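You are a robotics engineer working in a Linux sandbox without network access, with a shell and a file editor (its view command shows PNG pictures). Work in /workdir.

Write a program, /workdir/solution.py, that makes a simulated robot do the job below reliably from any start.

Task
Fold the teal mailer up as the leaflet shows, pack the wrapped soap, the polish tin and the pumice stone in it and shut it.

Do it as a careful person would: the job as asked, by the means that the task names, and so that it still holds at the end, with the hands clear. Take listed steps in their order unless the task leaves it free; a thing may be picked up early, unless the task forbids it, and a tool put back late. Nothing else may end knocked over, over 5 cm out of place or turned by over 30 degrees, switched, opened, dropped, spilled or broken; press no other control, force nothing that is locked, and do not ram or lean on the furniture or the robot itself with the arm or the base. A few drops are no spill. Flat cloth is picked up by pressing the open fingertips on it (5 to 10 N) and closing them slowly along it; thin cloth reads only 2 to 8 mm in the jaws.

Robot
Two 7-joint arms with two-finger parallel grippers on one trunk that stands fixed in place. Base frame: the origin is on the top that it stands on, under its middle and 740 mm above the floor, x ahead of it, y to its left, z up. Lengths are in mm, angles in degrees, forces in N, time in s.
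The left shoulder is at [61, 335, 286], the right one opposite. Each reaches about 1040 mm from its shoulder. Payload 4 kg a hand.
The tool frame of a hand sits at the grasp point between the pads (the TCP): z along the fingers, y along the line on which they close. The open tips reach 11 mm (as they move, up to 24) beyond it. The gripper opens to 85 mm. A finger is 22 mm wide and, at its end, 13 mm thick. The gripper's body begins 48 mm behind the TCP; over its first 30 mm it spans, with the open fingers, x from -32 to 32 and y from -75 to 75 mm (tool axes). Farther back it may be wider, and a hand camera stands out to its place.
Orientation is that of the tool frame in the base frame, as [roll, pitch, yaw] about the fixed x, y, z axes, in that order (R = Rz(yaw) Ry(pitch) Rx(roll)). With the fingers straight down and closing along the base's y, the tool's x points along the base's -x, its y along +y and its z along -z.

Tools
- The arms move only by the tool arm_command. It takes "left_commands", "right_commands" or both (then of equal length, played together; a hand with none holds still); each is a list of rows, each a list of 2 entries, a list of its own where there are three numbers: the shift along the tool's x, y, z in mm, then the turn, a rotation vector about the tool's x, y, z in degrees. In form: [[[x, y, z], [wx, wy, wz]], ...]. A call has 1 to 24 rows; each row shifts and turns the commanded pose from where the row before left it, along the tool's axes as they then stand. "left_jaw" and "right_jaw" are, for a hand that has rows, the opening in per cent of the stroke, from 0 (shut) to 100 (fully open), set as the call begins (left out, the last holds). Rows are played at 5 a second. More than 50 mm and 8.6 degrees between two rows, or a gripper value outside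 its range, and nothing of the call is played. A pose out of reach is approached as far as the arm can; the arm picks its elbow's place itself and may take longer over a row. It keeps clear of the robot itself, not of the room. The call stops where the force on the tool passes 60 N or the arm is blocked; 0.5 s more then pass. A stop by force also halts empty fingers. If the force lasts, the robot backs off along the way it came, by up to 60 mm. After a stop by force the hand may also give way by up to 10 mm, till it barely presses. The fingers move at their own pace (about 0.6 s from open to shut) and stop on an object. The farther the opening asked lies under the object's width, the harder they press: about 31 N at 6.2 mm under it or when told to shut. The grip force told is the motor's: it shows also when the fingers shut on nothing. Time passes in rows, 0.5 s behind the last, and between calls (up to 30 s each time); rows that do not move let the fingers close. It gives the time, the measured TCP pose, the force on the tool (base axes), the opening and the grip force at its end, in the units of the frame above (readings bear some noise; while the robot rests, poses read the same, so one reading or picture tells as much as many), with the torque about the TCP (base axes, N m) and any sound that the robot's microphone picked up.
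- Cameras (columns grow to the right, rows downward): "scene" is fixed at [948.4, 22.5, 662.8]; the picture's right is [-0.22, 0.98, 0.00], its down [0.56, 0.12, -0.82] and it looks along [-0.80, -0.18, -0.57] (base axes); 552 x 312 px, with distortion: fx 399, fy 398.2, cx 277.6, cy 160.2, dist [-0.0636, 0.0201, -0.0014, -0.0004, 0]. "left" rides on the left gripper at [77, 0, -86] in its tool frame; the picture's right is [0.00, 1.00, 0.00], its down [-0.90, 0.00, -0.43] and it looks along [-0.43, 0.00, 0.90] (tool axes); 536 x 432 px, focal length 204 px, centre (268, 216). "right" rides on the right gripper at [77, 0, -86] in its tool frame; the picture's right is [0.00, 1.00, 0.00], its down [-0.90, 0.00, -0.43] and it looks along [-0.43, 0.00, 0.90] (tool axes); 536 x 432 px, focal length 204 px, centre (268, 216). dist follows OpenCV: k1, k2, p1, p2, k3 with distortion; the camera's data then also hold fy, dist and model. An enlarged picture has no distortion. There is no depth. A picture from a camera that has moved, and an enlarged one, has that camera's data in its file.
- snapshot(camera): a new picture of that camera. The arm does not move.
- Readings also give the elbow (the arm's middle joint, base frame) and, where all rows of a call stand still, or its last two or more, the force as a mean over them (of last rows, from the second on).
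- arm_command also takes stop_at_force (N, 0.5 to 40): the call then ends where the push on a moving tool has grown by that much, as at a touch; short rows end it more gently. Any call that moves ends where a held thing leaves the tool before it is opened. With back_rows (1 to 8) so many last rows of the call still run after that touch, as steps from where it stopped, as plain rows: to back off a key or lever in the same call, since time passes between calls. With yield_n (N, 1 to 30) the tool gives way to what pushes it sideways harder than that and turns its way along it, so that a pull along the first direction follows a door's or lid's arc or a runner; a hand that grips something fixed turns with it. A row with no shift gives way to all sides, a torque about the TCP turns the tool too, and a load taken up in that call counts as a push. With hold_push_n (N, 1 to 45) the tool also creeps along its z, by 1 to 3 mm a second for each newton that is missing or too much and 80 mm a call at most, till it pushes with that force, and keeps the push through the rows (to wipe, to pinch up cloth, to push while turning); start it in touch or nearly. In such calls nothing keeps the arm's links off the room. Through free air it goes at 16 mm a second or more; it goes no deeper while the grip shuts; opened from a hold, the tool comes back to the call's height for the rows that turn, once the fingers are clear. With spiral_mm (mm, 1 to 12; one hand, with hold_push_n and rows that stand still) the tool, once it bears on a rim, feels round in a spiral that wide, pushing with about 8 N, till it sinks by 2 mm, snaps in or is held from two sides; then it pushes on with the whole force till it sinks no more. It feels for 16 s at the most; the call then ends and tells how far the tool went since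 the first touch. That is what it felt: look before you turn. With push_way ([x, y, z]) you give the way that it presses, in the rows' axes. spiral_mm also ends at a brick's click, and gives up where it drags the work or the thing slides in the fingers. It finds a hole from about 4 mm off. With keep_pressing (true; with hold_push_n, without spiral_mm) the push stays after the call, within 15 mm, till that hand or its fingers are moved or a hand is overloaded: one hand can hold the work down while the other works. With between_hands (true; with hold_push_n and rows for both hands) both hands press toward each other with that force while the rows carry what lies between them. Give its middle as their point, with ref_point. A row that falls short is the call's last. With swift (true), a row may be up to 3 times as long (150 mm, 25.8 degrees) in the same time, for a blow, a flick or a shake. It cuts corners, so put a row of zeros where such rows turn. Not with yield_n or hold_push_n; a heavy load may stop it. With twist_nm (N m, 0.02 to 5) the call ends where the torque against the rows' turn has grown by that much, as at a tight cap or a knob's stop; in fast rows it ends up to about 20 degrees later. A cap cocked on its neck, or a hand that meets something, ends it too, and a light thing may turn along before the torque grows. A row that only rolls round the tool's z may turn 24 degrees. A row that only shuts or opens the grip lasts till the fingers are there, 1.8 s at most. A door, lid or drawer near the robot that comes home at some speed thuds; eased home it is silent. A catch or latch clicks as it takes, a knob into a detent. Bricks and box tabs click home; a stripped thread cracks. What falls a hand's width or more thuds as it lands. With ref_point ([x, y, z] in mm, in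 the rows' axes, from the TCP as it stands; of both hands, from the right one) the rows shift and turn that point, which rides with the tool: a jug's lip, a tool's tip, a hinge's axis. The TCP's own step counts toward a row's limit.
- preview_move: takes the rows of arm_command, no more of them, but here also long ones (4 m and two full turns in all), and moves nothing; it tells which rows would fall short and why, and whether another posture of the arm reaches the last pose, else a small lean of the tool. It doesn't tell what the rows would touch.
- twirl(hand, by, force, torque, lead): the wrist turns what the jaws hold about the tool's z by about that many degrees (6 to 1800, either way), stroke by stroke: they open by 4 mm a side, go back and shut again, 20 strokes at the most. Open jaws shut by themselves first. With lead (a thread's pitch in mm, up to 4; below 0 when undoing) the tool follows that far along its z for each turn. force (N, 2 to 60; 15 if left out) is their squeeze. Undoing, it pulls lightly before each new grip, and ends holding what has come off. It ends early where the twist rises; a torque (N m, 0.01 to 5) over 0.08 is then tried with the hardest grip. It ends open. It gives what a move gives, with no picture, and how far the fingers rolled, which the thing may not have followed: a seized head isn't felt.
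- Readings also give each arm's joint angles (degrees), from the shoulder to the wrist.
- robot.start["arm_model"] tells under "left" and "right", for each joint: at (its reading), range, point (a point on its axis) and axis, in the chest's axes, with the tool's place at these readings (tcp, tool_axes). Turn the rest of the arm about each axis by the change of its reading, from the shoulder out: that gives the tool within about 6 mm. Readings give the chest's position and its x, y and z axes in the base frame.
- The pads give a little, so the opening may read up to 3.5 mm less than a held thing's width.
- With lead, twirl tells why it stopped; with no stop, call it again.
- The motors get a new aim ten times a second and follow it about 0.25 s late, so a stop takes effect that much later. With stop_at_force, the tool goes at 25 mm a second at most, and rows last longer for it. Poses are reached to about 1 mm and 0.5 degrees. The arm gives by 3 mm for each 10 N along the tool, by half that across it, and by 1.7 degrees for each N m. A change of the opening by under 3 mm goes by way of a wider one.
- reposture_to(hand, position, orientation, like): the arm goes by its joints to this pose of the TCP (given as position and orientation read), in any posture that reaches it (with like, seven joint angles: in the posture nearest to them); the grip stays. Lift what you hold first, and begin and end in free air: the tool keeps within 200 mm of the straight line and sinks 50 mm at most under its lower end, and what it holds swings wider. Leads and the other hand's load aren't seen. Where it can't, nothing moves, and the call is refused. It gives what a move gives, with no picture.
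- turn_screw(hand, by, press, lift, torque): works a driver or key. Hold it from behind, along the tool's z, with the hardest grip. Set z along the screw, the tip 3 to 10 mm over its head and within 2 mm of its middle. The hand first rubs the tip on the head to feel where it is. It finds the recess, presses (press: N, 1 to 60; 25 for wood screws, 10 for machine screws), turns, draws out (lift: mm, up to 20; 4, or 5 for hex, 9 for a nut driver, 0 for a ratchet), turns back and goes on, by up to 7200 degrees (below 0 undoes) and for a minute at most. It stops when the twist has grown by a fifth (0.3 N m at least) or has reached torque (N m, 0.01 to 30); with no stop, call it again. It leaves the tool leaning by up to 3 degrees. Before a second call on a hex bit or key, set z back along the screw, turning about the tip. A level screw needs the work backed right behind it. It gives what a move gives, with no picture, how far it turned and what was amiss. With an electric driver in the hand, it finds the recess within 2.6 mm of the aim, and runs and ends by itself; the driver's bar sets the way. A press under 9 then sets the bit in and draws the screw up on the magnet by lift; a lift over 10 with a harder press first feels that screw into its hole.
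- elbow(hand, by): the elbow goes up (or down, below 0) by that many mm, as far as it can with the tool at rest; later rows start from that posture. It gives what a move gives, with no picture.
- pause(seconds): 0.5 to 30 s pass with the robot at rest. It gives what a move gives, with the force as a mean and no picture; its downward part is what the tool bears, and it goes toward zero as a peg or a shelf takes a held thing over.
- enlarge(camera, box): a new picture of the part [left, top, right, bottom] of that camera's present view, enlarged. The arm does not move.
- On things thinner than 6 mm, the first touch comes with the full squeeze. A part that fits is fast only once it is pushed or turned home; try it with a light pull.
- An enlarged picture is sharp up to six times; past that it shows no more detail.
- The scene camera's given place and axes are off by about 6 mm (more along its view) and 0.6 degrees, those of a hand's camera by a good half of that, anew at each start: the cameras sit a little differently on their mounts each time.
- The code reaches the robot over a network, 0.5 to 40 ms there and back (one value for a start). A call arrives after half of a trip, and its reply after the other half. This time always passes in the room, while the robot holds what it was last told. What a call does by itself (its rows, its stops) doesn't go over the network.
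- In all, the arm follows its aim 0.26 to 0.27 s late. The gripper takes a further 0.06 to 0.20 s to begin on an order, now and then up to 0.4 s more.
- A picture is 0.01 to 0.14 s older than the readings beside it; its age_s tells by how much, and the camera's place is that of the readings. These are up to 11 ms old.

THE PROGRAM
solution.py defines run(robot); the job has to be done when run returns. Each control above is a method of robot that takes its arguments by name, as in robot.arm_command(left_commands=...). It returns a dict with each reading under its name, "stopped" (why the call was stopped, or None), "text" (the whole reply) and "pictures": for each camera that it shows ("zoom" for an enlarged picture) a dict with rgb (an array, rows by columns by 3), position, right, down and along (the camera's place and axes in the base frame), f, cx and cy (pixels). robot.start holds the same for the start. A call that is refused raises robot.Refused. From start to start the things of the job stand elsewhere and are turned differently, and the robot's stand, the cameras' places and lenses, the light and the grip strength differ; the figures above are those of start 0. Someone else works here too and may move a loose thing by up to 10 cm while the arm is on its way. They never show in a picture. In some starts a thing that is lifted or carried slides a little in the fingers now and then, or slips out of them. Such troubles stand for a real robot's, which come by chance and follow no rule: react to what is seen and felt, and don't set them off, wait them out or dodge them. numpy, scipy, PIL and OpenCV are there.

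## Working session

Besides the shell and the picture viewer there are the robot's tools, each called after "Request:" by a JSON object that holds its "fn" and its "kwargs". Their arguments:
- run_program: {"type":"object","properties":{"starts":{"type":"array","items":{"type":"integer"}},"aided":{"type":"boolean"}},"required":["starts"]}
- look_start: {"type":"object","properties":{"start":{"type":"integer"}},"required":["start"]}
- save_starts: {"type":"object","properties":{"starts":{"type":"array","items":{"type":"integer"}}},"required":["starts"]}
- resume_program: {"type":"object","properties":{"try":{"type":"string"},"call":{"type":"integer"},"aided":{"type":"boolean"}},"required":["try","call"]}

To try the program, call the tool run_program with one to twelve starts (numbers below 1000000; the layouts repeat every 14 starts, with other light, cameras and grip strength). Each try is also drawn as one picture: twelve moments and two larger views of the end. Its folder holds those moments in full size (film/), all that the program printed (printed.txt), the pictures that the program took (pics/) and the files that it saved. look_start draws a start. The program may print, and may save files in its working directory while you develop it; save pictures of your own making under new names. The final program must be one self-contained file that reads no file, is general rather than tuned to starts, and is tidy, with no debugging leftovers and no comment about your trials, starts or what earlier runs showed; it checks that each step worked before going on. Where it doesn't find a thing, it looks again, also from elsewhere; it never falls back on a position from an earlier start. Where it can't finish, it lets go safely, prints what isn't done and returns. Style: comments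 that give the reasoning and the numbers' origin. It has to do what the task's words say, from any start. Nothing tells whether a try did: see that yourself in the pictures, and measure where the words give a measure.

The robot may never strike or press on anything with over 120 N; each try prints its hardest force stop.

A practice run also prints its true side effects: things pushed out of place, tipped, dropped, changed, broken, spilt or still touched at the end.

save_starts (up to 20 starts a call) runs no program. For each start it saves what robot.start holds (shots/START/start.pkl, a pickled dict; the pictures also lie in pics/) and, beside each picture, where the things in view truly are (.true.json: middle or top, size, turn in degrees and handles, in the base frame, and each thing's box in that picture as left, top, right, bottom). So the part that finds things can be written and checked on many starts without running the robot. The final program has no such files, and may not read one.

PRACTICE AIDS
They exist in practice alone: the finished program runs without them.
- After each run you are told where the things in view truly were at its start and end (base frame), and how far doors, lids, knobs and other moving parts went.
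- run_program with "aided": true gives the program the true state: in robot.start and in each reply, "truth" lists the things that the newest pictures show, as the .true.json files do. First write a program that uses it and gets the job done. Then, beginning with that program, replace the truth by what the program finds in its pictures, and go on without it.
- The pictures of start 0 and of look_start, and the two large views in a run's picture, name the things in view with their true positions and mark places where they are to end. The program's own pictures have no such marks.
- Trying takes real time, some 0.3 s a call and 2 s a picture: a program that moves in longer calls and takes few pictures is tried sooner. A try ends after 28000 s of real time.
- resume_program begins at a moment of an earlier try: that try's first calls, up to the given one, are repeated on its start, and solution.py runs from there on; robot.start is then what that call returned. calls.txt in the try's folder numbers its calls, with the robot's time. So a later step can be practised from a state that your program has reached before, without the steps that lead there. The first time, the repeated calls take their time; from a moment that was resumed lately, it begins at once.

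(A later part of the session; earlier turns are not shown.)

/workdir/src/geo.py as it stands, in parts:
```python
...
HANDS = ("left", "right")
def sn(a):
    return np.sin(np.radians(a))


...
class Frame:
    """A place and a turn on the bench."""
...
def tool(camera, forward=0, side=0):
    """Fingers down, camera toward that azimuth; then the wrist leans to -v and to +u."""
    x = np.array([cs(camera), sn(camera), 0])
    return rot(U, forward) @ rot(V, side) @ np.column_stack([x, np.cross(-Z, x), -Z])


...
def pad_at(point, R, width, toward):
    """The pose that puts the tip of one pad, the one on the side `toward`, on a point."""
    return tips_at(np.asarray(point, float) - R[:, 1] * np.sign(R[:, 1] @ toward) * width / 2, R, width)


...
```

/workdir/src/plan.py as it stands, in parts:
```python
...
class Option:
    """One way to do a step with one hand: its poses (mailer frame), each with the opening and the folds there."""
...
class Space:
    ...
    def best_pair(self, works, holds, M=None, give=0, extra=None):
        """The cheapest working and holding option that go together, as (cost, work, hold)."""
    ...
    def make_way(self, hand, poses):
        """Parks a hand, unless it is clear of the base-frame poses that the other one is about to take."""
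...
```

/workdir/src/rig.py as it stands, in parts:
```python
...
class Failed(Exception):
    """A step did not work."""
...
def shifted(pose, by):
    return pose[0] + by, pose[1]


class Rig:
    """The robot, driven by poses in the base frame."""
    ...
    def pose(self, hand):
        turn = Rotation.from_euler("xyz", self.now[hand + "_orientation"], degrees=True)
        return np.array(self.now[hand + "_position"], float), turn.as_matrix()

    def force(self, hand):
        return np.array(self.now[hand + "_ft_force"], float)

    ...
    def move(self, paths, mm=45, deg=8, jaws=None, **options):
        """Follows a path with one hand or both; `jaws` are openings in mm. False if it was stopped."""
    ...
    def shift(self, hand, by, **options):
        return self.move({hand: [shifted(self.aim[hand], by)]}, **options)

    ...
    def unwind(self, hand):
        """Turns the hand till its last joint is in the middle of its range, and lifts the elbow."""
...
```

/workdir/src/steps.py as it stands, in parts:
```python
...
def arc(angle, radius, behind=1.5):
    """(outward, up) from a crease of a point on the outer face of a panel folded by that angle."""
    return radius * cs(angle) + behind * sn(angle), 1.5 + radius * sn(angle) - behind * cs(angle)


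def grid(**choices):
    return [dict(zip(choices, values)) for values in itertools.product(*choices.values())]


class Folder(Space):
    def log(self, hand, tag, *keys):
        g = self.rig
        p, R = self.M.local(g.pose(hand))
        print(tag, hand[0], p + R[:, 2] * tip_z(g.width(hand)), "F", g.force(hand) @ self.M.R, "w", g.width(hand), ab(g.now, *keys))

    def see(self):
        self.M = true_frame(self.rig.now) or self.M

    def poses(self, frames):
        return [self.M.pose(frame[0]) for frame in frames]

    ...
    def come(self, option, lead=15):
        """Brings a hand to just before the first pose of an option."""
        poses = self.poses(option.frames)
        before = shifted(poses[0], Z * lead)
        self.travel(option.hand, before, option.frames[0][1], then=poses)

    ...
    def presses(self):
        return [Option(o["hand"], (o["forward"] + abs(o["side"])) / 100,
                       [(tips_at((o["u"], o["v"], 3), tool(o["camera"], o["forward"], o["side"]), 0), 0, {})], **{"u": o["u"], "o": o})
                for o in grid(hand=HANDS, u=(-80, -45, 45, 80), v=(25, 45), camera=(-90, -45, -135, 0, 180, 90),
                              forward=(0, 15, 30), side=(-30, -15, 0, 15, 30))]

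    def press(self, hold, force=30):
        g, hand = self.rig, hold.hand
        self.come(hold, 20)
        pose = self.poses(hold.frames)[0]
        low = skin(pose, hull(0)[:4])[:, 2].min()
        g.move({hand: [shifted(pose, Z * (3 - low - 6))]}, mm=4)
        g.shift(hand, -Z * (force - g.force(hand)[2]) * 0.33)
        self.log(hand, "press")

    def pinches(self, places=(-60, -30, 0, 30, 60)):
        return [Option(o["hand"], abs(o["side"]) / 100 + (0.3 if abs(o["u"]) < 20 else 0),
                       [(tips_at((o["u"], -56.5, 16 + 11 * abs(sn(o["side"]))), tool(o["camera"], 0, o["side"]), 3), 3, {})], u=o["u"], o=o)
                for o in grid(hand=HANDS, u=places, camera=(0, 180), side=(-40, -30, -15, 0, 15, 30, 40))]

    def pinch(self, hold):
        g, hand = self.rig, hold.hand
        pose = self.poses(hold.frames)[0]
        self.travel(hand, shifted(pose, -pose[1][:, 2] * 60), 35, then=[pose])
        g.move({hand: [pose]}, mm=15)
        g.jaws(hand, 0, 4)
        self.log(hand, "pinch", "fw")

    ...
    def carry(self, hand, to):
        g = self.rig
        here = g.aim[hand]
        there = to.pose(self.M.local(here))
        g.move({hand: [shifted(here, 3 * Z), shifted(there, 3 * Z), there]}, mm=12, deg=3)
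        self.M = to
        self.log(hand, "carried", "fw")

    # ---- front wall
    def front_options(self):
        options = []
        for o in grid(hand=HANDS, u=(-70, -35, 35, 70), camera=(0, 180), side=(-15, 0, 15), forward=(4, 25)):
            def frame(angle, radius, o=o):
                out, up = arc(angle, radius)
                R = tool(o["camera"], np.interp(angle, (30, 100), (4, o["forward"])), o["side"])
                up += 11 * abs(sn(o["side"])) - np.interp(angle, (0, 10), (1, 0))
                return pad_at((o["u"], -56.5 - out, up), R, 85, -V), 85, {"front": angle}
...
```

View /workdir/start0/pics/000_scene.png

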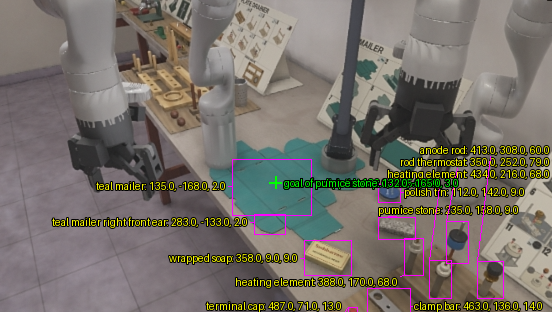

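```bash
cd /workdir && ls -la pics && cat dev/lib.py | head -120
```

```text
total 9316
drwxr-xr-x 2 agent agent    4096 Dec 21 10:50 .
drwxr-xr-x 9 agent agent    4096 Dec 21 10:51 ..
-rw-r--r-- 1 agent agent 3172101 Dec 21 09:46 all_scene.png
-rw-r--r-- 1 agent agent  696232 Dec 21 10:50 g1.png
-rw-r--r-- 1 agent agent 1184351 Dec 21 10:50 m.png
-rw-r--r-- 1 agent agent 2563718 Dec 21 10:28 maps.png
-rw-r--r-- 1 agent agent 1907719 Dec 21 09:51 rect.png
import numpy as np, time, pickle, json
from scipy.spatial.transform import Rotation as Rot
np.set_printoptions(precision=1, suppress=True, linewidth=200)
def unit(v):
    v=np.asarray(v,float); return v/np.linalg.norm(v)
def rot(axis,deg): return Rot.from_rotvec(unit(axis)*np.radians(deg)).as_matrix()
def frame(z,y):
    z=unit(z); y=np.asarray(y,float); y=unit(y-z*(y@z)); return np.column_stack([np.cross(y,z),y,z])
def frame_x(z,x):
    z=unit(z); x=np.asarray(x,float); x=unit(x-z*(x@z)); return np.column_stack([x,np.cross(z,x),z])
class Bot:
    def __init__(s,robot):
        s.r=robot; s.last=robot.start; s.cmd={}; s.n=0
        for h in('left','right'): s.sync(h)
    def pose(s,h):
        return np.array(s.last[h+'_position'],float),Rot.from_euler('xyz',s.last[h+'_orientation'],degrees=True).as_matrix()
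    def sync(s,h): s.cmd[h]=s.pose(h)
    def force(s,h): return np.array(s.last[h+'_ft_force'])
    def call(s,name,**k):
        r=getattr(s.r,name)(**k); s.n+=1
        if 'left_position' in r: s.last=r
        return r
    def rows(s,start,path,mm,deg):
        p,R=start; out=[]
        for q,Q in path:
            q=np.asarray(q,float)
            w=Rot.from_matrix(R.T@Q).as_rotvec()
            n=max(1,int(np.ceil(max(np.linalg.norm(q-p)/mm,np.degrees(np.linalg.norm(w))/deg)-1e-9)))
            p0,R0=p,R
            for i in range(1,n+1):
                pi=p0+(q-p0)*i/n; Ri=R0@Rot.from_rotvec(w*i/n).as_matrix()
                out.append(([list(map(float,R.T@(pi-p))),list(map(float,np.degrees(w/n)))],(pi,Ri)))
                p,R=pi,Ri
        return out
    def move(s,paths,mm=40,deg=8,jaw=None,**k):
        rows={h:s.rows(s.cmd[h],p,mm,deg) for h,p in paths.items()}
        n=max(map(len,rows.values()))
        for h in rows:
            rows[h]+= [([[0,0,0],[0,0,0]],rows[h][-1][1])]*(n-len(rows[h]))
        for i in range(0,n,24):
            before=dict(s.cmd)
            a={h+'_commands':[r[0] for r in v[i:i+24]] for h,v in rows.items()}
            if jaw and i==0:
                for h,j in jaw.items(): a[h+'_jaw']=float(j)
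            r=s.call('arm_command',**a,**k)
            for h,v in rows.items(): s.cmd[h]=v[i:i+24][-1][1]
            if r['stopped']:
                print('  STOPPED',r['stopped'][:110])
                for h in rows: s.sync(h)
                if 'held thing' in r['stopped']:
                    j=i+int(r['stopped'].split('row ')[1].split()[0])-1
                    return s.move({h:[x[1] for x in v[j:]] for h,v in rows.items()},mm+5,min(deg+2,8.5),**k) if mm<45 else s.move({h:[x[1] for x in v[j:]] for h,v in rows.items()},mm,deg,**k)
                break
        return r
    def go(s,h,p,R=None,jaw=None,**k):
        if R is None: R=s.cmd[h][1]
        return s.move({h:[(p,R)]},jaw=None if jaw is None else {h:jaw},**k)
    def jaw(s,h,j,n=2): return s.move({h:[s.cmd[h]]*n},jaw={h:j})
    def rep(s,h,p,R,like=None):
        k={} if like is None else {'like':list(map(float,like))}
        r=s.call('reposture_to',hand=h,position=list(map(float,p)),orientation=list(map(float,Rot.from_matrix(R).as_euler('xyz',degrees=True))),**k)
        s.cmd[h]=(np.array(p,float),R); return r
    def show(s,h,tag=''):
        p,R=s.pose(h); c,C=s.cmd[h]
        print(f"[{s.n}] t={s.last['time']} {tag} {h} p={p} err={p-c} aerr={np.degrees(np.linalg.norm(Rot.from_matrix(C.T@R).as_rotvec())):.1f} F={s.force(h)} w={s.last[h+'_width']} q={np.array(s.last[h+'_joint angles']).round(0)}")
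def angles(r):
    out={}
    for t in r.get('truth',[]) or []:
        if t['name'].startswith('teal mailer ') and 'now' in t: out[t['name'][12:]]=t['now']
        if t['name']=='teal mailer': out['M']=(t['centre'],t['yaw'],t['tilt'])
    return out
class MF:
    def __init__(s,c,yaw):
        a=np.radians(yaw); s.c=np.array([c[0],c[1],0.]); s.R=rot([0,0,1],yaw)
    def p(s,u,v,z): return s.c+s.R@np.array([u,v,z],float)
    def d(s,u,v,z): return s.R@np.array([u,v,z],float)
    def inv(s,p): return s.R.T@(np.asarray(p,float)-s.c)
def mf(r):
    for t in r['truth']:
        if t['name']=='teal mailer': return MF(t['centre'],t['yaw'])
def short(r):
    a=angles(r); return ' '.join(f"{''.join(w[0] for w in k.split())}={v}" for k,v in a.items())
class Kin:
    def __init__(s,start,h):
        m=start['arm_model'][h]; C=np.array(start['chest axes'],float).T; c=np.array(start['chest position'],float)
        s.at=np.array(m['at']); s.lo,s.hi=np.array(m['range']).T
        s.pt=np.array(m['point'])@C.T+c; s.ax=np.array([unit(a) for a in m['axis']])@C.T
        s.tcp=C@np.array(m['tcp'])+c; s.R=C@np.array(m['tool_axes']).T
        s.K=np.array([[[0,-z,y],[z,0,-x],[-y,x,0]] for x,y,z in s.ax]); s.K2=s.K@s.K
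    def fk(s,q):
        a=np.radians(np.asarray(q)-s.at); E=np.eye(3)+np.sin(a)[:,None,None]*s.K+(1-np.cos(a))[:,None,None]*s.K2
        R=np.eye(3); t=np.zeros(3); P=np.empty((7,3)); A=np.empty((7,3))
        for i in range(7):
            P[i]=R@s.pt[i]+t; A[i]=R@s.ax[i]; R=R@E[i]; t=P[i]-R@s.pt[i]
        return R@s.tcp+t,R@s.R,P,A
    def ik(s,p,R,q,margin=4,n=60):
        q=np.array(q,float)
        for _ in range(n):
            t,Q,P,A=s.fk(q); e=np.r_[p-t,300*Rot.from_matrix(R@Q.T).as_rotvec()]
            if np.linalg.norm(e)<1: return q
            J=np.vstack([np.cross(A,t-P).T,300*A.T]); free=np.ones(7,bool)
            for _ in range(3):
                Jf=J*free; d=np.degrees(Jf.T@np.linalg.solve(Jf@Jf.T+100*np.eye(6),e))
                hit=((q<=s.lo+margin)&(d<0))|((q>=s.hi-margin)&(d>0))
                if not hit.any(): break
                free&=~hit
            q=np.clip(q+d*min(1,20/max(abs(d).max(),1e-9)),s.lo+margin,s.hi-margin)
    def solve(s,p,R,n=30,seed=0):
        g=np.random.default_rng(seed); out=[]
        for _ in range(n):
            q=s.ik(np.asarray(p,float),R,g.uniform(s.lo*.8,s.hi*.8))
            if q is not None: out.append(q)
        return out
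def tipz(w): return 24-56.9+np.sqrt(57.15**2-(w/2-5.5)**2)
def at(p,R,pt): return np.asarray(p,float)-R@np.asarray(pt,float),R
def ab(r,*keys):
    a={''.join(w[0] for w in k.split()) if k!='M' else k:v for k,v in angles(r).items()}
    return ' '.join(f"{k}={a.get(k)}" for k in keys)
def zoom(b,cam,P,mm,pic=None):
    p=pic or b.r.start['pictures'][cam]; d=np.array(P)-p['position']; z=d@p['along']; x=p['cx']+p['f']*(d@p['right'])/z; y=p['cy']+p['f']*(d@p['down'])/z
```

```bash
cd /workdir && for r in 013 014 015 016 017 018 019; do echo "== $r"; cut -c1-190 runs/${r}_start3/printed.txt | tail -22; done
```

```text
== 013
[1] t=2.2  right p=[ 249.6 -144.3   44.8] err=[-1.1 -1.8 -0.2] aerr=0.3 F=[-0.1 -0.2 -0.2] w=0.0 q=[  7.  36. -20. 132. -18.  26. 163.]
[2] t=4.3  right p=[ 245.  -139.2   28.2] err=[0. 0. 0.] aerr=0.0 F=[ 2.1 -6.5 23.7] w=0.0 q=[  8.  38. -21. 134. -19.  21. 163.]
3 tip [159.   79.5   6.3] F [ 1.7 -0.4  0. ] 85.1 [([266.0, -64.0, 2.0], 79.0, 0), 0.0, -0.0]
4 tip [155.7  79.7   0.6] F [ 0.8 -0.5  0.4] 85.1 [([266.0, -64.0, 2.0], 79.0, 0), 0.0, -0.0]
5 tip [152.5  80.2   0.5] F [ 5.6 -0.6  1. ] 85.5 [([266.0, -64.0, 2.0], 79.0, 0), 0.0, -0.0]
6 tip [144.4  81.6  26.4] F [5.  2.6 2.1] 85.5 [([266.0, -64.0, 2.0], 79.0, 0), 0.0, 29.6]
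7 tip [136.1  81.3  37.9] F [2.3 2.  1.9] 85.2 [([266.0, -64.0, 2.0], 79.0, 0), 0.0, 45.2]
8 tip [160.7  80.2  31.4] F [-0.2  0.8 -0.5] 85.2 [([266.0, -64.0, 2.0], 79.0, 0), 0.0, 18.0]
9 tip [154.9  80.4   0.7] F [-0.1 -0.6  0.8] 85.2 [([266.0, -64.0, 2.0], 79.0, 0), 0.0, 18.0]
11 tip [101.3  79.8  34.4] F [1.4 0.2 1.1] 85.2 [([266.0, -63.0, 2.0], 79.0, 0), 0.0, 90.0]
12 tip [151.7  79.6  31.7] F [ 0.1 -0.6  0.2] 85.2 [([265.0, -63.0, 2.0], 79.0, 0), 0.0, 43.3]
13 tip [151.4  80.6  71.2] F [-0.1 -0.3  0.3] 85.2 [([265.0, -63.0, 2.0], 79.0, 0), 0.0, 43.3]
14 tip [165.6  81.1  11.7] F [-0.4  0.3  0.4] 0.2 [([265.0, -63.0, 2.0], 79.0, 0), 0.0, 43.3]
15 tip [86.5 80.8 38.9] F [0.7 0.5 0.4] 0.2 [([265.0, -63.0, 2.0], 79.0, 0), 0.0, 116.8]
16 tip [133.3  79.6  29.7] F [4.5 0.9 7.4] 0.2 [([265.0, -63.0, 2.0], 79.0, 0), 0.0, 59.8]
17 tip [74.1 80.1 32.3] F [ 0.4 -1.1  1. ] 0.2 [([265.0, -63.0, 2.0], 79.0, 0), 0.0, 135.1]
18 tip [133.6  79.8  29.6] F [4.2 0.7 5.6] 0.2 [([265.0, -63.0, 2.0], 79.0, 0), 0.0, 59.5]
19 tip [65.2 80.1 22.6] F [ 1.1 -1.2  0.5] 0.2 [([265.0, -63.0, 2.0], 79.0, 0), 0.0, 152.3]
20 tip [130.7  79.2  27.6] F [-0.2  1.1 -0.8] 0.2 [([265.0, -63.0, 2.0], 79.0, 0), 0.0, 79.0]
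22 tip [61.  80.   9.4] F [-0.2  1.3  1.1] 0.2 [([265.0, -63.0, 2.0], 79.0, 0), 0.0, 170.8]
24 tip [130.8  80.8  28.3] F [ 0.  -0.6 -0.3] 0.2 [([265.0, -63.0, 2.0], 79.0, 0), 0.0, 91.5]
{'M': ([265.0, -63.0, 2.0], 79.0, 0), 'right back ear': 91.4, 'left outer wall': 0.1, 'left wall top': -0.0, 'right outer wall': 0.0, 'left back ear': 0.0, 'right wall top': -0.0, 'left fron
== 014
[2] t=102.2  left p=[221.5  47.6 135.5] err=[-0.2  0.1  0.5] aerr=0.3 F=[-0.1  0.3  0.8] w=0.1 q=[  8.  45. -64. 109.  26.  62. -72.]
3 tip [100.   70.7  99.6] F [-0.4 -0.6  1. ] 29.9 0.0 M=([266.0, -63.0, 2.0], 79.0, 0) bw=0.0 rbe=91.4 l=None
4 tip [101.4  88.3  43.8] F [-0.6  0.1 -1.3] 29.9 0.1 M=([266.0, -63.0, 2.0], 79.0, 0) bw=0.0 rbe=91.4 l=None
5 tip [100.8  88.4  44. ] F [-1.9  1.2 -0.5] 3.2 20.0 M=([266.0, -63.0, 2.0], 79.0, 0) bw=0.0 rbe=88.9 l=None
6 tip [102.7  79.3  49.4] F [ 1.8  4.2 -3.3] 3.2 20.3 M=([268.0, -62.0, 3.0], 77.0, 1) bw=4.7 rbe=89.9 l=None
7 tip [103.7  68.2  52.7] F [ 5.   7.4 -3.9] 4.0 20.8 M=([272.0, -64.0, 4.0], 75.0, 1) bw=9.0 rbe=90.3 l=None
9 tip [105.4  55.   52.2] F [ 6.6 10.4 -2.7] 5.4 22.4 M=([277.0, -66.0, 3.0], 73.0, 1) bw=13.3 rbe=90.2 l=None
10 tip [104.2  43.4  51.5] F [ 9.1 12.1  7.4] 6.8 23.6 M=([280.0, -68.0, 2.0], 71.0, 0) bw=17.7 rbe=93.2 l=None
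11 tip [104.1  33.5  52.5] F [ 9.3 17.2 26.2] 6.8 24.5 M=([282.0, -70.0, 2.0], 69.0, 0) bw=23.3 rbe=92.5 l=None
12 tip [102.6  17.4  38.2] F [ 6.2  6.6 11.8] 6.8 12.2 M=([282.0, -70.0, 2.0], 69.0, 0) bw=23.7 rbe=91.5 l=None
== 015
1 tip [102.6  87.3  43.7] F [ 0.9  0.8 -0.6] 29.9 0.1 M=([266.0, -63.0, 2.0], 79.0, 0) bw=0.0 rbe=91.4 l=None
2 tip [101.1  87.2  44. ] F [-2.2  0.2  0.6] 3.2 19.8 M=([266.0, -63.0, 2.0], 79.0, 0) bw=0.0 rbe=88.6 l=None
3 tip [101.1  75.8  49.9] F [-0.6  2.8 -3.2] 3.2 20.1 M=([266.0, -62.0, 2.0], 79.0, 0) bw=13.2 rbe=89.6 l=None
4 tip [102.6  65.5  52.9] F [ 1.4  5.4 -4.3] 3.2 19.7 M=([268.0, -62.0, 2.0], 77.0, 0) bw=19.1 rbe=90.3 l=None
{'M': ([268.0, -62.0, 2.0], 77.0, 0), 'right back ear': 90.3, 'left outer wall': 0.4, 'left back ear': 0.0, 'left wall top': -0.0, 'right outer wall': 0.0, 'left front ear': 0.3, 'back wall'
6 tip [103.6  52.5  54. ] F [ 1.9  7.  -0.6] 3.6 20.4 M=([271.0, -63.0, 2.0], 76.0, 0) bw=27.5 rbe=90.5 l=None
{'M': ([271.0, -63.0, 2.0], 76.0, 0), 'right back ear': 90.5, 'left outer wall': 0.4, 'right outer wall': 0.0, 'left back ear': 0.0, 'left wall top': -0.0, 'left front ear': 0.3, 'right wall
8 tip [102.8  39.1  53.5] F [4.9 6.8 8.1] 4.0 20.2 M=([271.0, -63.0, 2.0], 76.0, 0) bw=41.5 rbe=90.9 l=None
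9 tip [102.7  26.6  50.2] F [ 5.2  8.8 18.7] 3.7 20.4 M=([271.0, -63.0, 2.0], 76.0, 0) bw=55.5 rbe=89.6 l=None
{'M': ([271.0, -63.0, 2.0], 76.0, 0), 'right back ear': 89.6, 'left outer wall': 0.4, 'right outer wall': 0.0, 'left back ear': 0.0, 'right wall top': -0.0, 'left wall top': -0.0, 'back wall
== 016
== 017
a [('back wall', 55.5, [199.0, -45.0, 27.0])]
a [('back wall', 55.5, [199.0, -45.0, 27.0])]
M=([288.0, -70.0, 2.0], 73.0, 0) bw=58.8 [-7.6  6.1 13.1] [-6.2 -1.6 27.1]
b [('back wall', 58.8, [219.0, -49.0, 28.0])]
b [('back wall', 58.8, [219.0, -49.0, 28.0])]
M=([312.0, -77.0, 2.0], 73.0, 0) bw=59.8 [-5.4  3.2 10.7] [-7.9 -0.9 27.7]
b [('back wall', 59.8, [243.0, -56.0, 28.0])]
b [('back wall', 59.8, [243.0, -56.0, 28.0])]
== 018
[2] t=6.4  left p=[379.4 199.5 259.9] err=[-0.6 -0.5 -0.1] aerr=0.3 F=[-0.3  0.9 -1. ] w=85.1 q=[-15.  12. -44. 106.   9.  66. -32.]
[5] hold r at=[-39.9  -4.2   7.9] F=[-5.   2.8 26.9] w=85.7 M=([266.0, -64.0, 2.0], 79.0, 0)
[5] t=15.2  right p=[ 267.8 -105.    17.1] err=[-0.7  0.2  9.9] aerr=0.1 F=[-3.7 -4.4 26.9] w=85.7 q=[ 45.  48.  24. 115. -42.  57.   0.]
[6] dragged r at=[-57.6 -16.1   7. ] F=[ 5.3  6.9 22.4] w=86.4 M=([296.0, -96.0, 2.0], 84.0, 0)
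[6] t=18.2  right p=[ 311.4 -154.7   16.2] err=[-2.4  4.2  9. ] aerr=1.3 F=[-6.3  6.  22.4] w=86.4 q=[ 41.  50.  26. 108. -32.  61.  11.]
[7] t=21.6  left p=[235.1  37.1  25.4] err=[ 1.1  1.9 -0.2] aerr=0.2 F=[-0.5 -0.6  0.2] w=85.1 q=[  63.   34.    2.  128.    9.   16. -154.]
  STOPPED stopped in row 14 (left hand): the force on the tool changed by as much as was asked; the commanded pose now lies on the row's line, as far along as the tool got
[8] bench l at=[123.9 117.5   1.7] F=[0.6 0.2 0.6] w=85.1 M=([296.0, -97.0, 2.0], 84.0, 0)
[9] up l at=[123.4 116.6   2.7] F=[-1.1 -0.6 -0.2] w=85.1 M=([296.0, -97.0, 2.0], 84.0, 0)
[10] preload l at=[123.8 110.5   3.2] F=[0.9 0.5 0.9] w=85.1 M=([297.0, -97.0, 2.0], 84.0, 0) bw=-0.0 rbe=-0.0
[11] t=15 l at=[123.6 108.9  16.5] F=[-0.6  0.1  0.2] w=85.1 M=([297.0, -97.0, 2.0], 84.0, 0) bw=-0.0 rbe=-0.0 l=None rlw=0.0
[12] t=30 l at=[124.1 104.4  29.2] F=[ 0.6 -0.3 -0.7] w=85.1 M=([297.0, -97.0, 2.0], 84.0, 0) bw=-0.0 rbe=-0.0 l=None rlw=0.0
[13] t=58 l at=[124.   87.5  48.1] F=[-0.8  0.2  0.6] w=85.1 M=([297.0, -97.0, 2.0], 84.0, 0) bw=-0.0 rbe=-0.0 l=None rlw=0.0
[14] t=86 l at=[123.4  62.9  56.2] F=[0.3 0.9 0.9] w=85.6 M=([297.0, -97.0, 2.0], 84.0, 0) bw=-0.0 rbe=-0.0 l=None rlw=None
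[15] t=107 l at=[124.4  42.   52.9] F=[0.4 0.9 2.5] w=86.1 M=([297.0, -97.0, 2.0], 83.0, 0) bw=-0.0 rbe=-0.0 l=None rlw=None
[ 0.3 -0.6  2.9]
== 019
[0] start r at=[-40.1  -4.5   7.9] F=[-3.8  1.5 26. ] w=85.7 M=([266.0, -64.0, 2.0], 79.0, 0)
[1] drag([0, -30, 0], 0) r at=[-44.8  -4.    7. ] F=[ 7.6  3.5 21. ] w=86.9 M=([268.0, -69.0, 2.0], 79.0, 0)
[2] drag([0, -30, 0], 0) r at=[-49.3  -4.8   7.6] F=[ 8.   0.9 19. ] w=85.9 M=([269.0, -80.0, 2.0], 79.0, 0)
[3] drag([0, 30, 0], 0) r at=[-43.4  -4.    6.4] F=[-7.6 -2.8 20.3] w=87.6 M=([269.0, -80.0, 2.0], 79.0, 0)
[4] drag([0, 30, 0], 0) r at=[-36.6  -4.    7. ] F=[-7.  -2.2 20.8] w=86.7 M=([268.0, -71.0, 2.0], 79.0, 0)
[5] drag([20, 0, 0], 0) r at=[-35.6  -4.9   7.1] F=[-0.5  7.7 20.3] w=86.7 M=([281.0, -68.0, 2.0], 80.0, 0)
[6] drag([0, 0, 0], 8) r at=[-35.9  -7.2   6.7] F=[-3.2  4.2 21.4] w=87.1 M=([281.0, -68.0, 2.0], 80.0, 0)
  STOPPED stopped in row 1 (right hand): the held thing left the tool; the commanded pose is now the measured one
[9] hold r at=[-195.1    0.4    8.1] F=[-1.6 -1.2 11.5] w=30.1 M=([282.0, -69.0, 2.0], 80.0, 0)
[10] drag([-20, 0, 0], 0) r at=[-196.4    3.5    7.8] F=[ 0.2 -6.  14.1] w=30.8 M=([271.0, -69.0, 2.0], 79.0, 0)
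[11] drag([0, 0, 0], 8) r at=[-196.5    4.9    7.8] F=[-3.1 -2.5 15.8] w=31.6 M=([270.0, -69.0, 2.0], 79.0, 0)
  STOPPED stopped in row 1 (right hand): the held thing left the tool; the commanded pose is now the measured one
[14] hold r at=[-125.3  -80.7    2.7] F=[-2.1 -0.4  9.7] w=30.4 M=([270.0, -69.0, 2.0], 79.0, 0)
[15] drag([-20, 0, 0], 0) r at=[-127.1  -78.     2.7] F=[-0.5 -3.2  8.6] w=29.9 M=([258.0, -66.0, 2.0], 78.0, 0)
[16] drag([0, 0, 0], 8) r at=[-126.9  -76.7    2.7] F=[ 1.  -1.5  8.6] w=30.7 M=([258.0, -66.0, 2.0], 78.0, 0)
[19] hold r at=[-0.2 -0.5  2.6] F=[-1.3  0.4  8.9] w=0.0 M=([258.0, -67.0, 2.0], 78.0, 0)
[20] drag([0, 30, 0], 0) r at=[14.   2.2  2.7] F=[-4.3 -1.   9.5] w=0.0 M=([258.0, -51.0, 2.0], 78.0, 0)
[21] drag([0, -30, 0], 0) r at=[ 0.5 -1.2  3. ] F=[3.4 0.4 7.9] w=0.0 M=([258.0, -62.0, 2.0], 78.0, 0)cut: runs/016_start3/printed.txt: No such file or directory
```

View /workdir/pics/maps.png

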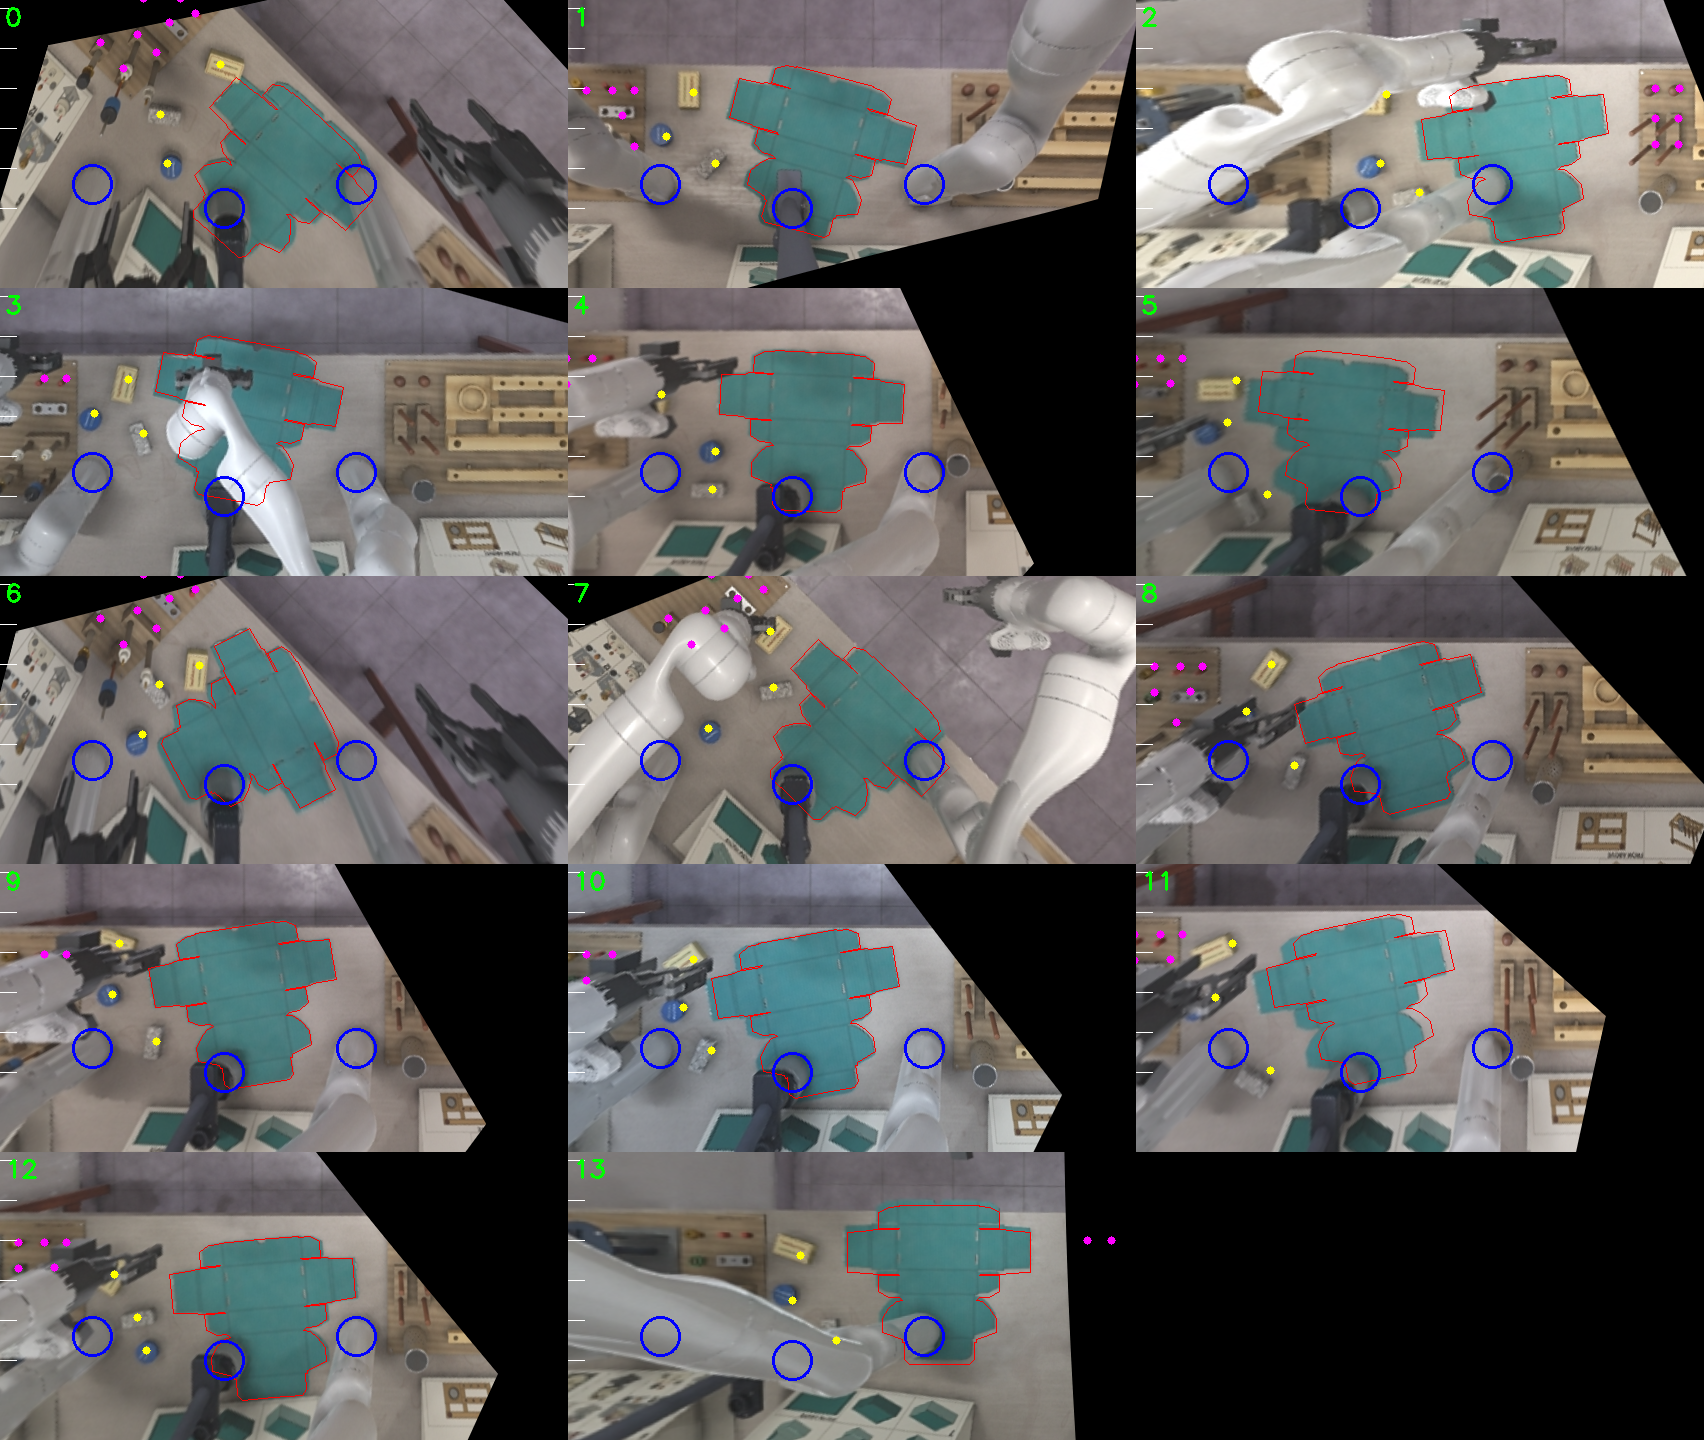

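```bash
cd /workdir && cat dev/maps.py dev/rect.py && python3 -c "
import json,glob
for n in (3,):
  for f in sorted(glob.glob(f'shots/{n}/pics/*.true.json'))[:3]:
    print(f); d=json.load(open(f)); 
    for t in (d if isinstance(d,list) else d['things']): print('  ',{k:v for k,v in t.items() if k!='box'})
" | cut -c1-220 | head -60
```

```text
import pickle,json,glob,numpy as np,cv2,sys
sys.path.insert(0,'dev')
from rect import project
half=[(0,-116.5),(99.5,-116.5),(100,-114),(126,-112.5),(151,-98),(151,-59.5),(100,-59.5),(103.5,-57),(164,-57),(170.5,-53),(229,-50),(229,50),(170.5,53),(164,57),(103.5,57),(100,59.5),(151,59.5),(151,98),(126,112.5),(100,114),(92,120),(108,124),(126,141),(143,166),(143,201),(92,219),(92,226.5),(87,226.5),(87,268),(75,280.5),(0,280.5)]
OUT=np.array(half+[(-u,v) for u,v in half[::-1]])
ims=[]
for n in range(14):
    st=pickle.load(open(f'shots/{n}/start.pkl','rb')); pic=st['pictures']['scene']
    T=[]
    for f in glob.glob(f'shots/{n}/pics/*.true.json'): T+=json.load(open(f))['things']
    s=2.5; X=np.arange(520,-200,-s); Y=np.arange(560,-860,-s)
    P=np.stack(np.broadcast_arrays(X[:,None],Y[None,:],0*X[:,None]),-1).reshape(-1,3)
    q=np.asarray(project(pic,P)).T[:,:2].reshape(len(X),len(Y),2).astype(np.float32)
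    im=cv2.remap(pic['rgb'][:,:,::-1].copy(),q[...,0],q[...,1],cv2.INTER_LINEAR)
    px=lambda p:(int((560-p[1])/s),int((520-p[0])/s))
    for t in T:
        if t['name']=='teal mailer':
            a=np.radians(t['yaw']); R=np.array([[np.cos(a),-np.sin(a)],[np.sin(a),np.cos(a)]])
            cv2.polylines(im,[np.array([px(p) for p in OUT@R.T+t['centre'][:2]])],True,(0,0,255),1)
        elif 'mailer' not in t['name'] and 'centre' in t: cv2.circle(im,px(t['centre']),4,(0,255,255) if t['name'] in('wrapped soap','polish tin','pumice stone') else (255,0,255),-1)
    for c in((0,0),(60,330),(60,-330)): cv2.circle(im,px(c),int(49/s),(255,0,0),2)
    for x in range(0,600,100): cv2.line(im,px((x,560)),px((x,520)),(255,255,255),1)
    cv2.putText(im,str(n),(5,25),0,.8,(0,255,0),2); ims.append(im)
ims.append(0*ims[0])
cv2.imwrite('pics/maps.png',np.vstack([np.hstack(ims[i:i+3]) for i in range(0,15,3)]))
import numpy as np, cv2, pickle
def project(pic,P):
    d=P-pic['position']; z=d@pic['along']
    x=(d@pic['right'])/z; y=(d@pic['down'])/z
    if 'dist' in pic:
        k1,k2,p1,p2,k3=pic['dist']; r2=x*x+y*y; s=1+k1*r2+k2*r2*r2+k3*r2**3
        x,y=x*s+2*p1*x*y+p2*(r2+2*x*x), y*s+p1*(r2+2*y*y)+2*p2*x*y
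    return pic['f']*x+pic['cx'], pic.get('fy',pic['f'])*y+pic['cy'], z
shots/3/pics/000_left.true.json
   {'name': 'teal mailer', 'centre': [266.0, -64.0, 2.0], 'size': [206.0, 113.0, 3.0], 'yaw': 79.0, 'tilt': 0, 'foot_top_z': [0.0, 3.0]}
   {'name': 'wrapped soap', 'centre': [292.0, 239.0, 9.0], 'size': [88.0, 50.0, 18.0], 'yaw': -12.0, 'tilt': 0, 'foot_top_z': [0.0, 18.0]}
   {'name': 'teal mailer inside', 'top': [263.0, -63.0, 3.0], 'size': [162.0, 86.0], 'yaw': 79.0}
   {'name': 'polish tin', 'centre': [206.0, 323.0, 9.0], 'size': [54.0, 54.0, 18.0], 'yaw': -16.0, 'tilt': 0, 'foot_top_z': [0.0, 18.0]}
   {'name': 'pumice stone', 'centre': [157.0, 201.0, 9.0], 'size': [80.0, 36.0, 18.0], 'yaw': 19.0, 'tilt': 0, 'foot_top_z': [0.0, 18.0]}
   {'name': 'teal mailer right front ear', 'centre': [375.0, 42.0, 2.0], 'handles': [[375.0, 62.0, 2.0]], 'moves': 'turns', 'axis': [0.98, -0.19, 0.0], 'pivot': [372.0, 17.0, 2.0], 'now': -0.0, 'shut_open': [90.0, 0.0]}
   {'name': 'teal mailer front wall', 'centre': [352.0, -81.0, 2.0], 'moves': 'turns', 'axis': [-0.19, -0.98, 0.0], 'pivot': [322.0, -75.0, 2.0], 'now': -0.0, 'shut_open': [90.0, 0.0]}
   {'name': 'teal mailer right outer wall', 'centre': [292.0, 67.0, 2.0], 'moves': 'turns', 'axis': [0.98, -0.19, 0.0], 'pivot': [287.0, 37.0, 2.0], 'now': 0.0, 'shut_open': [90.0, 0.0]}
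   {'name': 'teal mailer right wall top', 'centre': [299.0, 100.0, 2.0], 'moves': 'turns', 'axis': [0.98, -0.19, 0.0], 'pivot': [298.0, 97.0, 2.0], 'now': 0.0, 'shut_open': [90.0, 0.0]}
   {'name': 'teal mailer right inner wall', 'centre': [306.0, 133.0, 2.0], 'handles': [[310.0, 155.0, 2.0]], 'moves': 'turns', 'axis': [0.98, -0.19, 0.0], 'pivot': [300.0, 104.0, 2.0], 'now': 0.0, 'shut_open': [90.0, 0.0
   {'name': 'teal mailer right back ear', 'centre': [207.0, 75.0, 2.0], 'handles': [[214.0, 93.0, 2.0]], 'moves': 'turns', 'axis': [0.98, -0.19, 0.0], 'pivot': [200.0, 51.0, 2.0], 'now': 0.0, 'shut_open': [90.0, 0.0]}
   {'name': 'teal mailer back wall', 'centre': [181.0, -47.0, 2.0], 'moves': 'turns', 'axis': [0.19, 0.98, 0.0], 'pivot': [211.0, -53.0, 2.0], 'now': -0.0, 'shut_open': [90.0, 0.0]}
   {'name': 'teal mailer left front ear', 'centre': [326.0, -203.0, 2.0], 'handles': [[319.0, -222.0, 2.0]], 'moves': 'turns', 'axis': [-0.98, 0.19, 0.0], 'pivot': [333.0, -179.0, 2.0], 'now': -0.0, 'shut_open': [90.0, 0
   {'name': 'terminal cap', 'centre': [295.0, 395.0, 13.0], 'size': [13.0, 13.0, 17.0], 'yaw': 90.0, 'tilt': 0, 'foot_top_z': [4.0, 21.0]}
   {'name': 'teal mailer left outer wall', 'centre': [240.0, -196.0, 2.0], 'moves': 'turns', 'axis': [-0.98, 0.19, 0.0], 'pivot': [246.0, -166.0, 2.0], 'now': -0.0, 'shut_open': [90.0, 0.0]}
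   {'name': 'terminal cap', 'centre': [295.0, 450.0, 13.0], 'size': [13.0, 13.0, 17.0], 'yaw': 90.0, 'tilt': 0, 'foot_top_z': [4.0, 21.0]}
shots/3/pics/000_right.true.json
   {'name': 'teal mailer', 'centre': [266.0, -64.0, 2.0], 'size': [206.0, 113.0, 3.0], 'yaw': 79.0, 'tilt': 0, 'foot_top_z': [0.0, 3.0]}
   {'name': 'wrapped soap', 'centre': [292.0, 239.0, 9.0], 'size': [88.0, 50.0, 18.0], 'yaw': -12.0, 'tilt': 0, 'foot_top_z': [0.0, 18.0]}
   {'name': 'teal mailer inside', 'top': [263.0, -63.0, 3.0], 'size': [162.0, 86.0], 'yaw': 79.0}
   {'name': 'polish tin', 'centre': [206.0, 323.0, 9.0], 'size': [54.0, 54.0, 18.0], 'yaw': -16.0, 'tilt': 0, 'foot_top_z': [0.0, 18.0]}
   {'name': 'pumice stone', 'centre': [157.0, 201.0, 9.0], 'size': [80.0, 36.0, 18.0], 'yaw': 19.0, 'tilt': 0, 'foot_top_z': [0.0, 18.0]}
   {'name': 'teal mailer right front ear', 'centre': [375.0, 42.0, 2.0], 'handles': [[375.0, 62.0, 2.0]], 'moves': 'turns', 'axis': [0.98, -0.19, 0.0], 'pivot': [372.0, 17.0, 2.0], 'now': -0.0, 'shut_open': [90.0, 0.0]}
   {'name': 'teal mailer front wall', 'centre': [352.0, -81.0, 2.0], 'moves': 'turns', 'axis': [-0.19, -0.98, 0.0], 'pivot': [322.0, -75.0, 2.0], 'now': -0.0, 'shut_open': [90.0, 0.0]}
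   {'name': 'teal mailer right outer wall', 'centre': [292.0, 67.0, 2.0], 'moves': 'turns', 'axis': [0.98, -0.19, 0.0], 'pivot': [287.0, 37.0, 2.0], 'now': 0.0, 'shut_open': [90.0, 0.0]}
   {'name': 'teal mailer right wall top', 'centre': [299.0, 100.0, 2.0], 'moves': 'turns', 'axis': [0.98, -0.19, 0.0], 'pivot': [298.0, 97.0, 2.0], 'now': 0.0, 'shut_open': [90.0, 0.0]}
   {'name': 'teal mailer right inner wall', 'centre': [306.0, 133.0, 2.0], 'handles': [[310.0, 155.0, 2.0]], 'moves': 'turns', 'axis': [0.98, -0.19, 0.0], 'pivot': [300.0, 104.0, 2.0], 'now': 0.0, 'shut_open': [90.0, 0.0
   {'name': 'teal mailer right back ear', 'centre': [207.0, 75.0, 2.0], 'handles': [[214.0, 93.0, 2.0]], 'moves': 'turns', 'axis': [0.98, -0.19, 0.0], 'pivot': [200.0, 51.0, 2.0], 'now': 0.0, 'shut_open': [90.0, 0.0]}
   {'name': 'teal mailer back wall', 'centre': [181.0, -47.0, 2.0], 'moves': 'turns', 'axis': [0.19, 0.98, 0.0], 'pivot': [211.0, -53.0, 2.0], 'now': -0.0, 'shut_open': [90.0, 0.0]}
   {'name': 'teal mailer left front ear', 'centre': [326.0, -203.0, 2.0], 'handles': [[319.0, -222.0, 2.0]], 'moves': 'turns', 'axis': [-0.98, 0.19, 0.0], 'pivot': [333.0, -179.0, 2.0], 'now': -0.0, 'shut_open': [90.0, 0
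   {'name': 'terminal cap', 'centre': [295.0, 395.0, 13.0], 'size': [13.0, 13.0, 17.0], 'yaw': 90.0, 'tilt': 0, 'foot_top_z': [4.0, 21.0]}
   {'name': 'teal mailer left outer wall', 'centre': [240.0, -196.0, 2.0], 'moves': 'turns', 'axis': [-0.98, 0.19, 0.0], 'pivot': [246.0, -166.0, 2.0], 'now': -0.0, 'shut_open': [90.0, 0.0]}
   {'name': 'terminal cap', 'centre': [295.0, 450.0, 13.0], 'size': [13.0, 13.0, 17.0], 'yaw': 90.0, 'tilt': 0, 'foot_top_z': [4.0, 21.0]}
shots/3/pics/000_scene.true.json
   {'name': 'teal mailer', 'centre': [266.0, -64.0, 2.0], 'size': [206.0, 113.0, 3.0], 'yaw': 79.0, 'tilt': 0, 'foot_top_z': [0.0, 3.0]}
   {'name': 'wrapped soap', 'centre': [292.0, 239.0, 9.0], 'size': [88.0, 50.0, 18.0], 'yaw': -12.0, 'tilt': 0, 'foot_top_z': [0.0, 18.0]}
   {'name': 'teal mailer inside', 'top': [263.0, -63.0, 3.0], 'size': [162.0, 86.0], 'yaw': 79.0}
   {'name': 'polish tin', 'centre': [206.0, 323.0, 9.0], 'size': [54.0, 54.0, 18.0], 'yaw': -16.0, 'tilt': 0, 'foot_top_z': [0.0, 18.0]}
   {'name': 'pumice stone', 'centre': [157.0, 201.0, 9.0], 'size': [80.0, 36.0, 18.0], 'yaw': 19.0, 'tilt': 0, 'foot_top_z': [0.0, 18.0]}
   {'name': 'teal mailer right front ear', 'centre': [375.0, 42.0, 2.0], 'handles': [[375.0, 62.0, 2.0]], 'moves': 'turns', 'axis': [0.98, -0.19, 0.0], 'pivot': [372.0, 17.0, 2.0], 'now': -0.0, 'shut_open': [90.0, 0.0]}
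   {'name': 'teal mailer front wall', 'centre': [352.0, -81.0, 2.0], 'moves': 'turns', 'axis': [-0.19, -0.98, 0.0], 'pivot': [322.0, -75.0, 2.0], 'now': -0.0, 'shut_open': [90.0, 0.0]}
   {'name': 'teal mailer right outer wall', 'centre': [292.0, 67.0, 2.0], 'moves': 'turns', 'axis': [0.98, -0.19, 0.0], 'pivot': [287.0, 37.0, 2.0], 'now': 0.0, 'shut_open': [90.0, 0.0]}
   {'name': 'teal mailer right wall top', 'centre': [299.0, 100.0, 2.0], 'moves': 'turns', 'axis': [0.98, -0.19, 0.0], 'pivot': [298.0, 97.0, 2.0], 'now': 0.0, 'shut_open': [90.0, 0.0]}
   {'name': 'teal mailer right inner wall', 'centre': [306.0, 133.0, 2.0], 'handles': [[310.0, 155.0, 2.0]], 'moves': 'turns', 'axis': [0.98, -0.19, 0.0], 'pivot': [300.0, 104.0, 2.0], 'now': 0.0, 'shut_open': [90.0, 0.0
   {'name': 'teal mailer right back ear', 'centre': [207.0, 75.0, 2.0], 'handles': [[214.0, 93.0, 2.0]], 'moves': 'turns', 'axis': [0.98, -0.19, 0.0], 'pivot': [200.0, 51.0, 2.0], 'now': 0.0, 'shut_open': [90.0, 0.0]}
   {'name': 'teal mailer back wall', 'centre': [181.0, -47.0, 2.0], 'moves': 'turns', 'axis': [0.19, 0.98, 0.0], 'pivot': [211.0, -53.0, 2.0], 'now': -0.0, 'shut_open': [90.0, 0.0]}
   {'name': 'teal mailer left front ear', 'centre': [326.0, -203.0, 2.0], 'handles': [[319.0, -222.0, 2.0]], 'moves': 'turns', 'axis': [-0.98, 0.19, 0.0], 'pivot': [333.0, -179.0, 2.0], 'now': -0.0, 'shut_open': [90.0, 0
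   {'name': 'terminal cap', 'centre': [295.0, 395.0, 13.0], 'size': [13.0, 13.0, 17.0], 'yaw': 90.0, 'tilt': 0, 'foot_top_z': [4.0, 21.0]}
   {'name': 'teal mailer left outer wall', 'centre': [240.0, -196.0, 2.0], 'moves': 'turns', 'axis': [-0.98, 0.19, 0.0], 'pivot': [246.0, -166.0, 2.0], 'now': -0.0, 'shut_open': [90.0, 0.0]}
   {'name': 'terminal cap', 'centre': [295.0, 450.0, 13.0], 'size': [13.0, 13.0, 17.0], 'yaw': 90.0, 'tilt': 0, 'foot_top_z': [4.0, 21.0]}
```

```bash
cd /workdir && python3 - <<'E'
s=open('src/steps.py').read()
s=s[:s.index('    # ---- front wall')]
s=s.replace('''(o["forward"] + abs(o["side"])) / 100,''','''(o["forward"] + abs(o["side"]) + abs(o["u"]) + 2 * (o["v"] - 22)) / 100,''').replace('u=(-80, -45, 45, 80), v=(25, 45)','u=(-70, -45, -20, 20, 45, 70), v=(22, 35)').replace('def press(self, hold, force=30)','def press(self, hold, force=38)')
s+='''    # ---- lifting a flat panel
    def bite(self, work, inward, force=7.5):
        """Presses a pad against the edge of a flat panel. Gives how far the edge lay off its expected place."""
        g, hand = self.rig, work.hand
        self.come(work)
        first, second = self.poses(work.frames[:2])
        g.move({hand: [first] * 3}, mm=6)
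        way, idle = self.M.R @ inward, g.force(hand)
        off = -1.5
        for _ in range(5):
            g.move({hand: [shifted(second, way * off)] * 3}, mm=4)
            missing = force + (g.force(hand) - idle) @ way
            self.log(hand, f"bite {off:.1f} {missing:.1f}")
            if missing < 1.5:
                return way * off
            off += min(3, 0.45 * missing)
        raise Failed("no edge was felt")

    # ---- front wall
    def front_options(self):
        options = []
        for o in grid(hand=HANDS, u=(-70, -40, 40, 70), camera=(0, 180), side=(-15, 0, 15), forward=(4, 25)):
            def frame(angle, radius, o=o):
                out, up = arc(angle, radius)
                R = tool(o["camera"], np.interp(angle, (30, 100), (4, o["forward"])), o["side"])
                up += 11 * abs(sn(o["side"])) - np.interp(angle, (0, 10), (1, 0))
                return pad_at((o["u"], -56.5 - out, up), R, 85, -V), 85, {"front": angle}
            frames = [frame(0, 68)] + [frame(a, np.interp(a, (30, 90, 120), (56, 46, 42))) for a in (0, 10, 20, 35, 50, 70, 90, 110, 130, 150, 172)]
            options.append(Option(o["hand"], abs(o["side"]) / 30 + o["forward"] / 100, frames, u=o["u"], frame=frame, o=o))
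        return options

    def fold_front(self):
        g = self.rig
        cost, work, hold = self.best_pair(self.front_options(), self.presses(), extra=lambda w, h: abs(w.u - h.u) / 300)
        print("front", round(cost, 2), work.o, hold.o)
        self.make_way(work.hand, self.poses(hold.frames))
        self.press(hold)
        self.M.c += self.bite(work, V)
        self.run(work.hand, work.frames[2:], parts=4, keys=["fw"])
        self.run(work.hand, [work.frame(a, 42) for a in (150, 125, 100, 75)], mm=8, keys=["fw"])
        g.shift(work.hand, Z * 50)
        g.shift(hold.hand, Z * 25, mm=8)
        self.folds["front"] = 88
        self.log(work.hand, "done", "fw")

    # ---- back wall
    def back_options(self):
        options = []
        for o in grid(hand=HANDS, s=(1, -1), camera=(0, 180), side=(0,)):
            def frame(angle, radius, u=123, o=o):
                out, up = arc(angle, radius)
                R = tool(o["camera"], -4 + 0.55 * angle, o["s"] * o["side"])
                up += 11 * abs(sn(o["side"])) - np.interp(angle, (0, 10), (1, 0))
                return pad_at((o["s"] * u, 56.5 + out, up), R, 85, V), 85, {"back": angle}
            frames = [frame(0, 63, 133)] + [frame(a, 52.5) for a in (0, 10, 20, 30, 40, 50, 60, 70, 80)]
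            options.append(Option(o["hand"], abs(o["side"]) / 30, frames, s=o["s"], frame=frame, o=o))
        return options
'''
open('src/steps.py','w').write(s)
E
cat > dev/t9.py <<'E'
def run(robot):
    g=Rig(robot); f=Folder(g); f.see()
    for h in HANDS: g.unwind(h)
    f.fold_front(); f.see()
    T=Frame(310,-120,95)
    cost,work,hold=f.best_pair(f.back_options(),f.pinches(),T,give=20); print(cost,work.o,hold.o)
    f.make_way(work.hand,f.poses(hold.frames)+[T.pose(hold.frames[0][0])])
    f.pinch(hold); f.carry(hold.hand,T); f.see()
    f.M.c+=f.bite(work,-V)
    k='r' if work.s>0 else 'l'
    f.run(work.hand,work.frames[2:],parts=8,keys=['bw',k+'be','l',k+'lw'])
E
./mk dev/t9.py
```

```text
built
```

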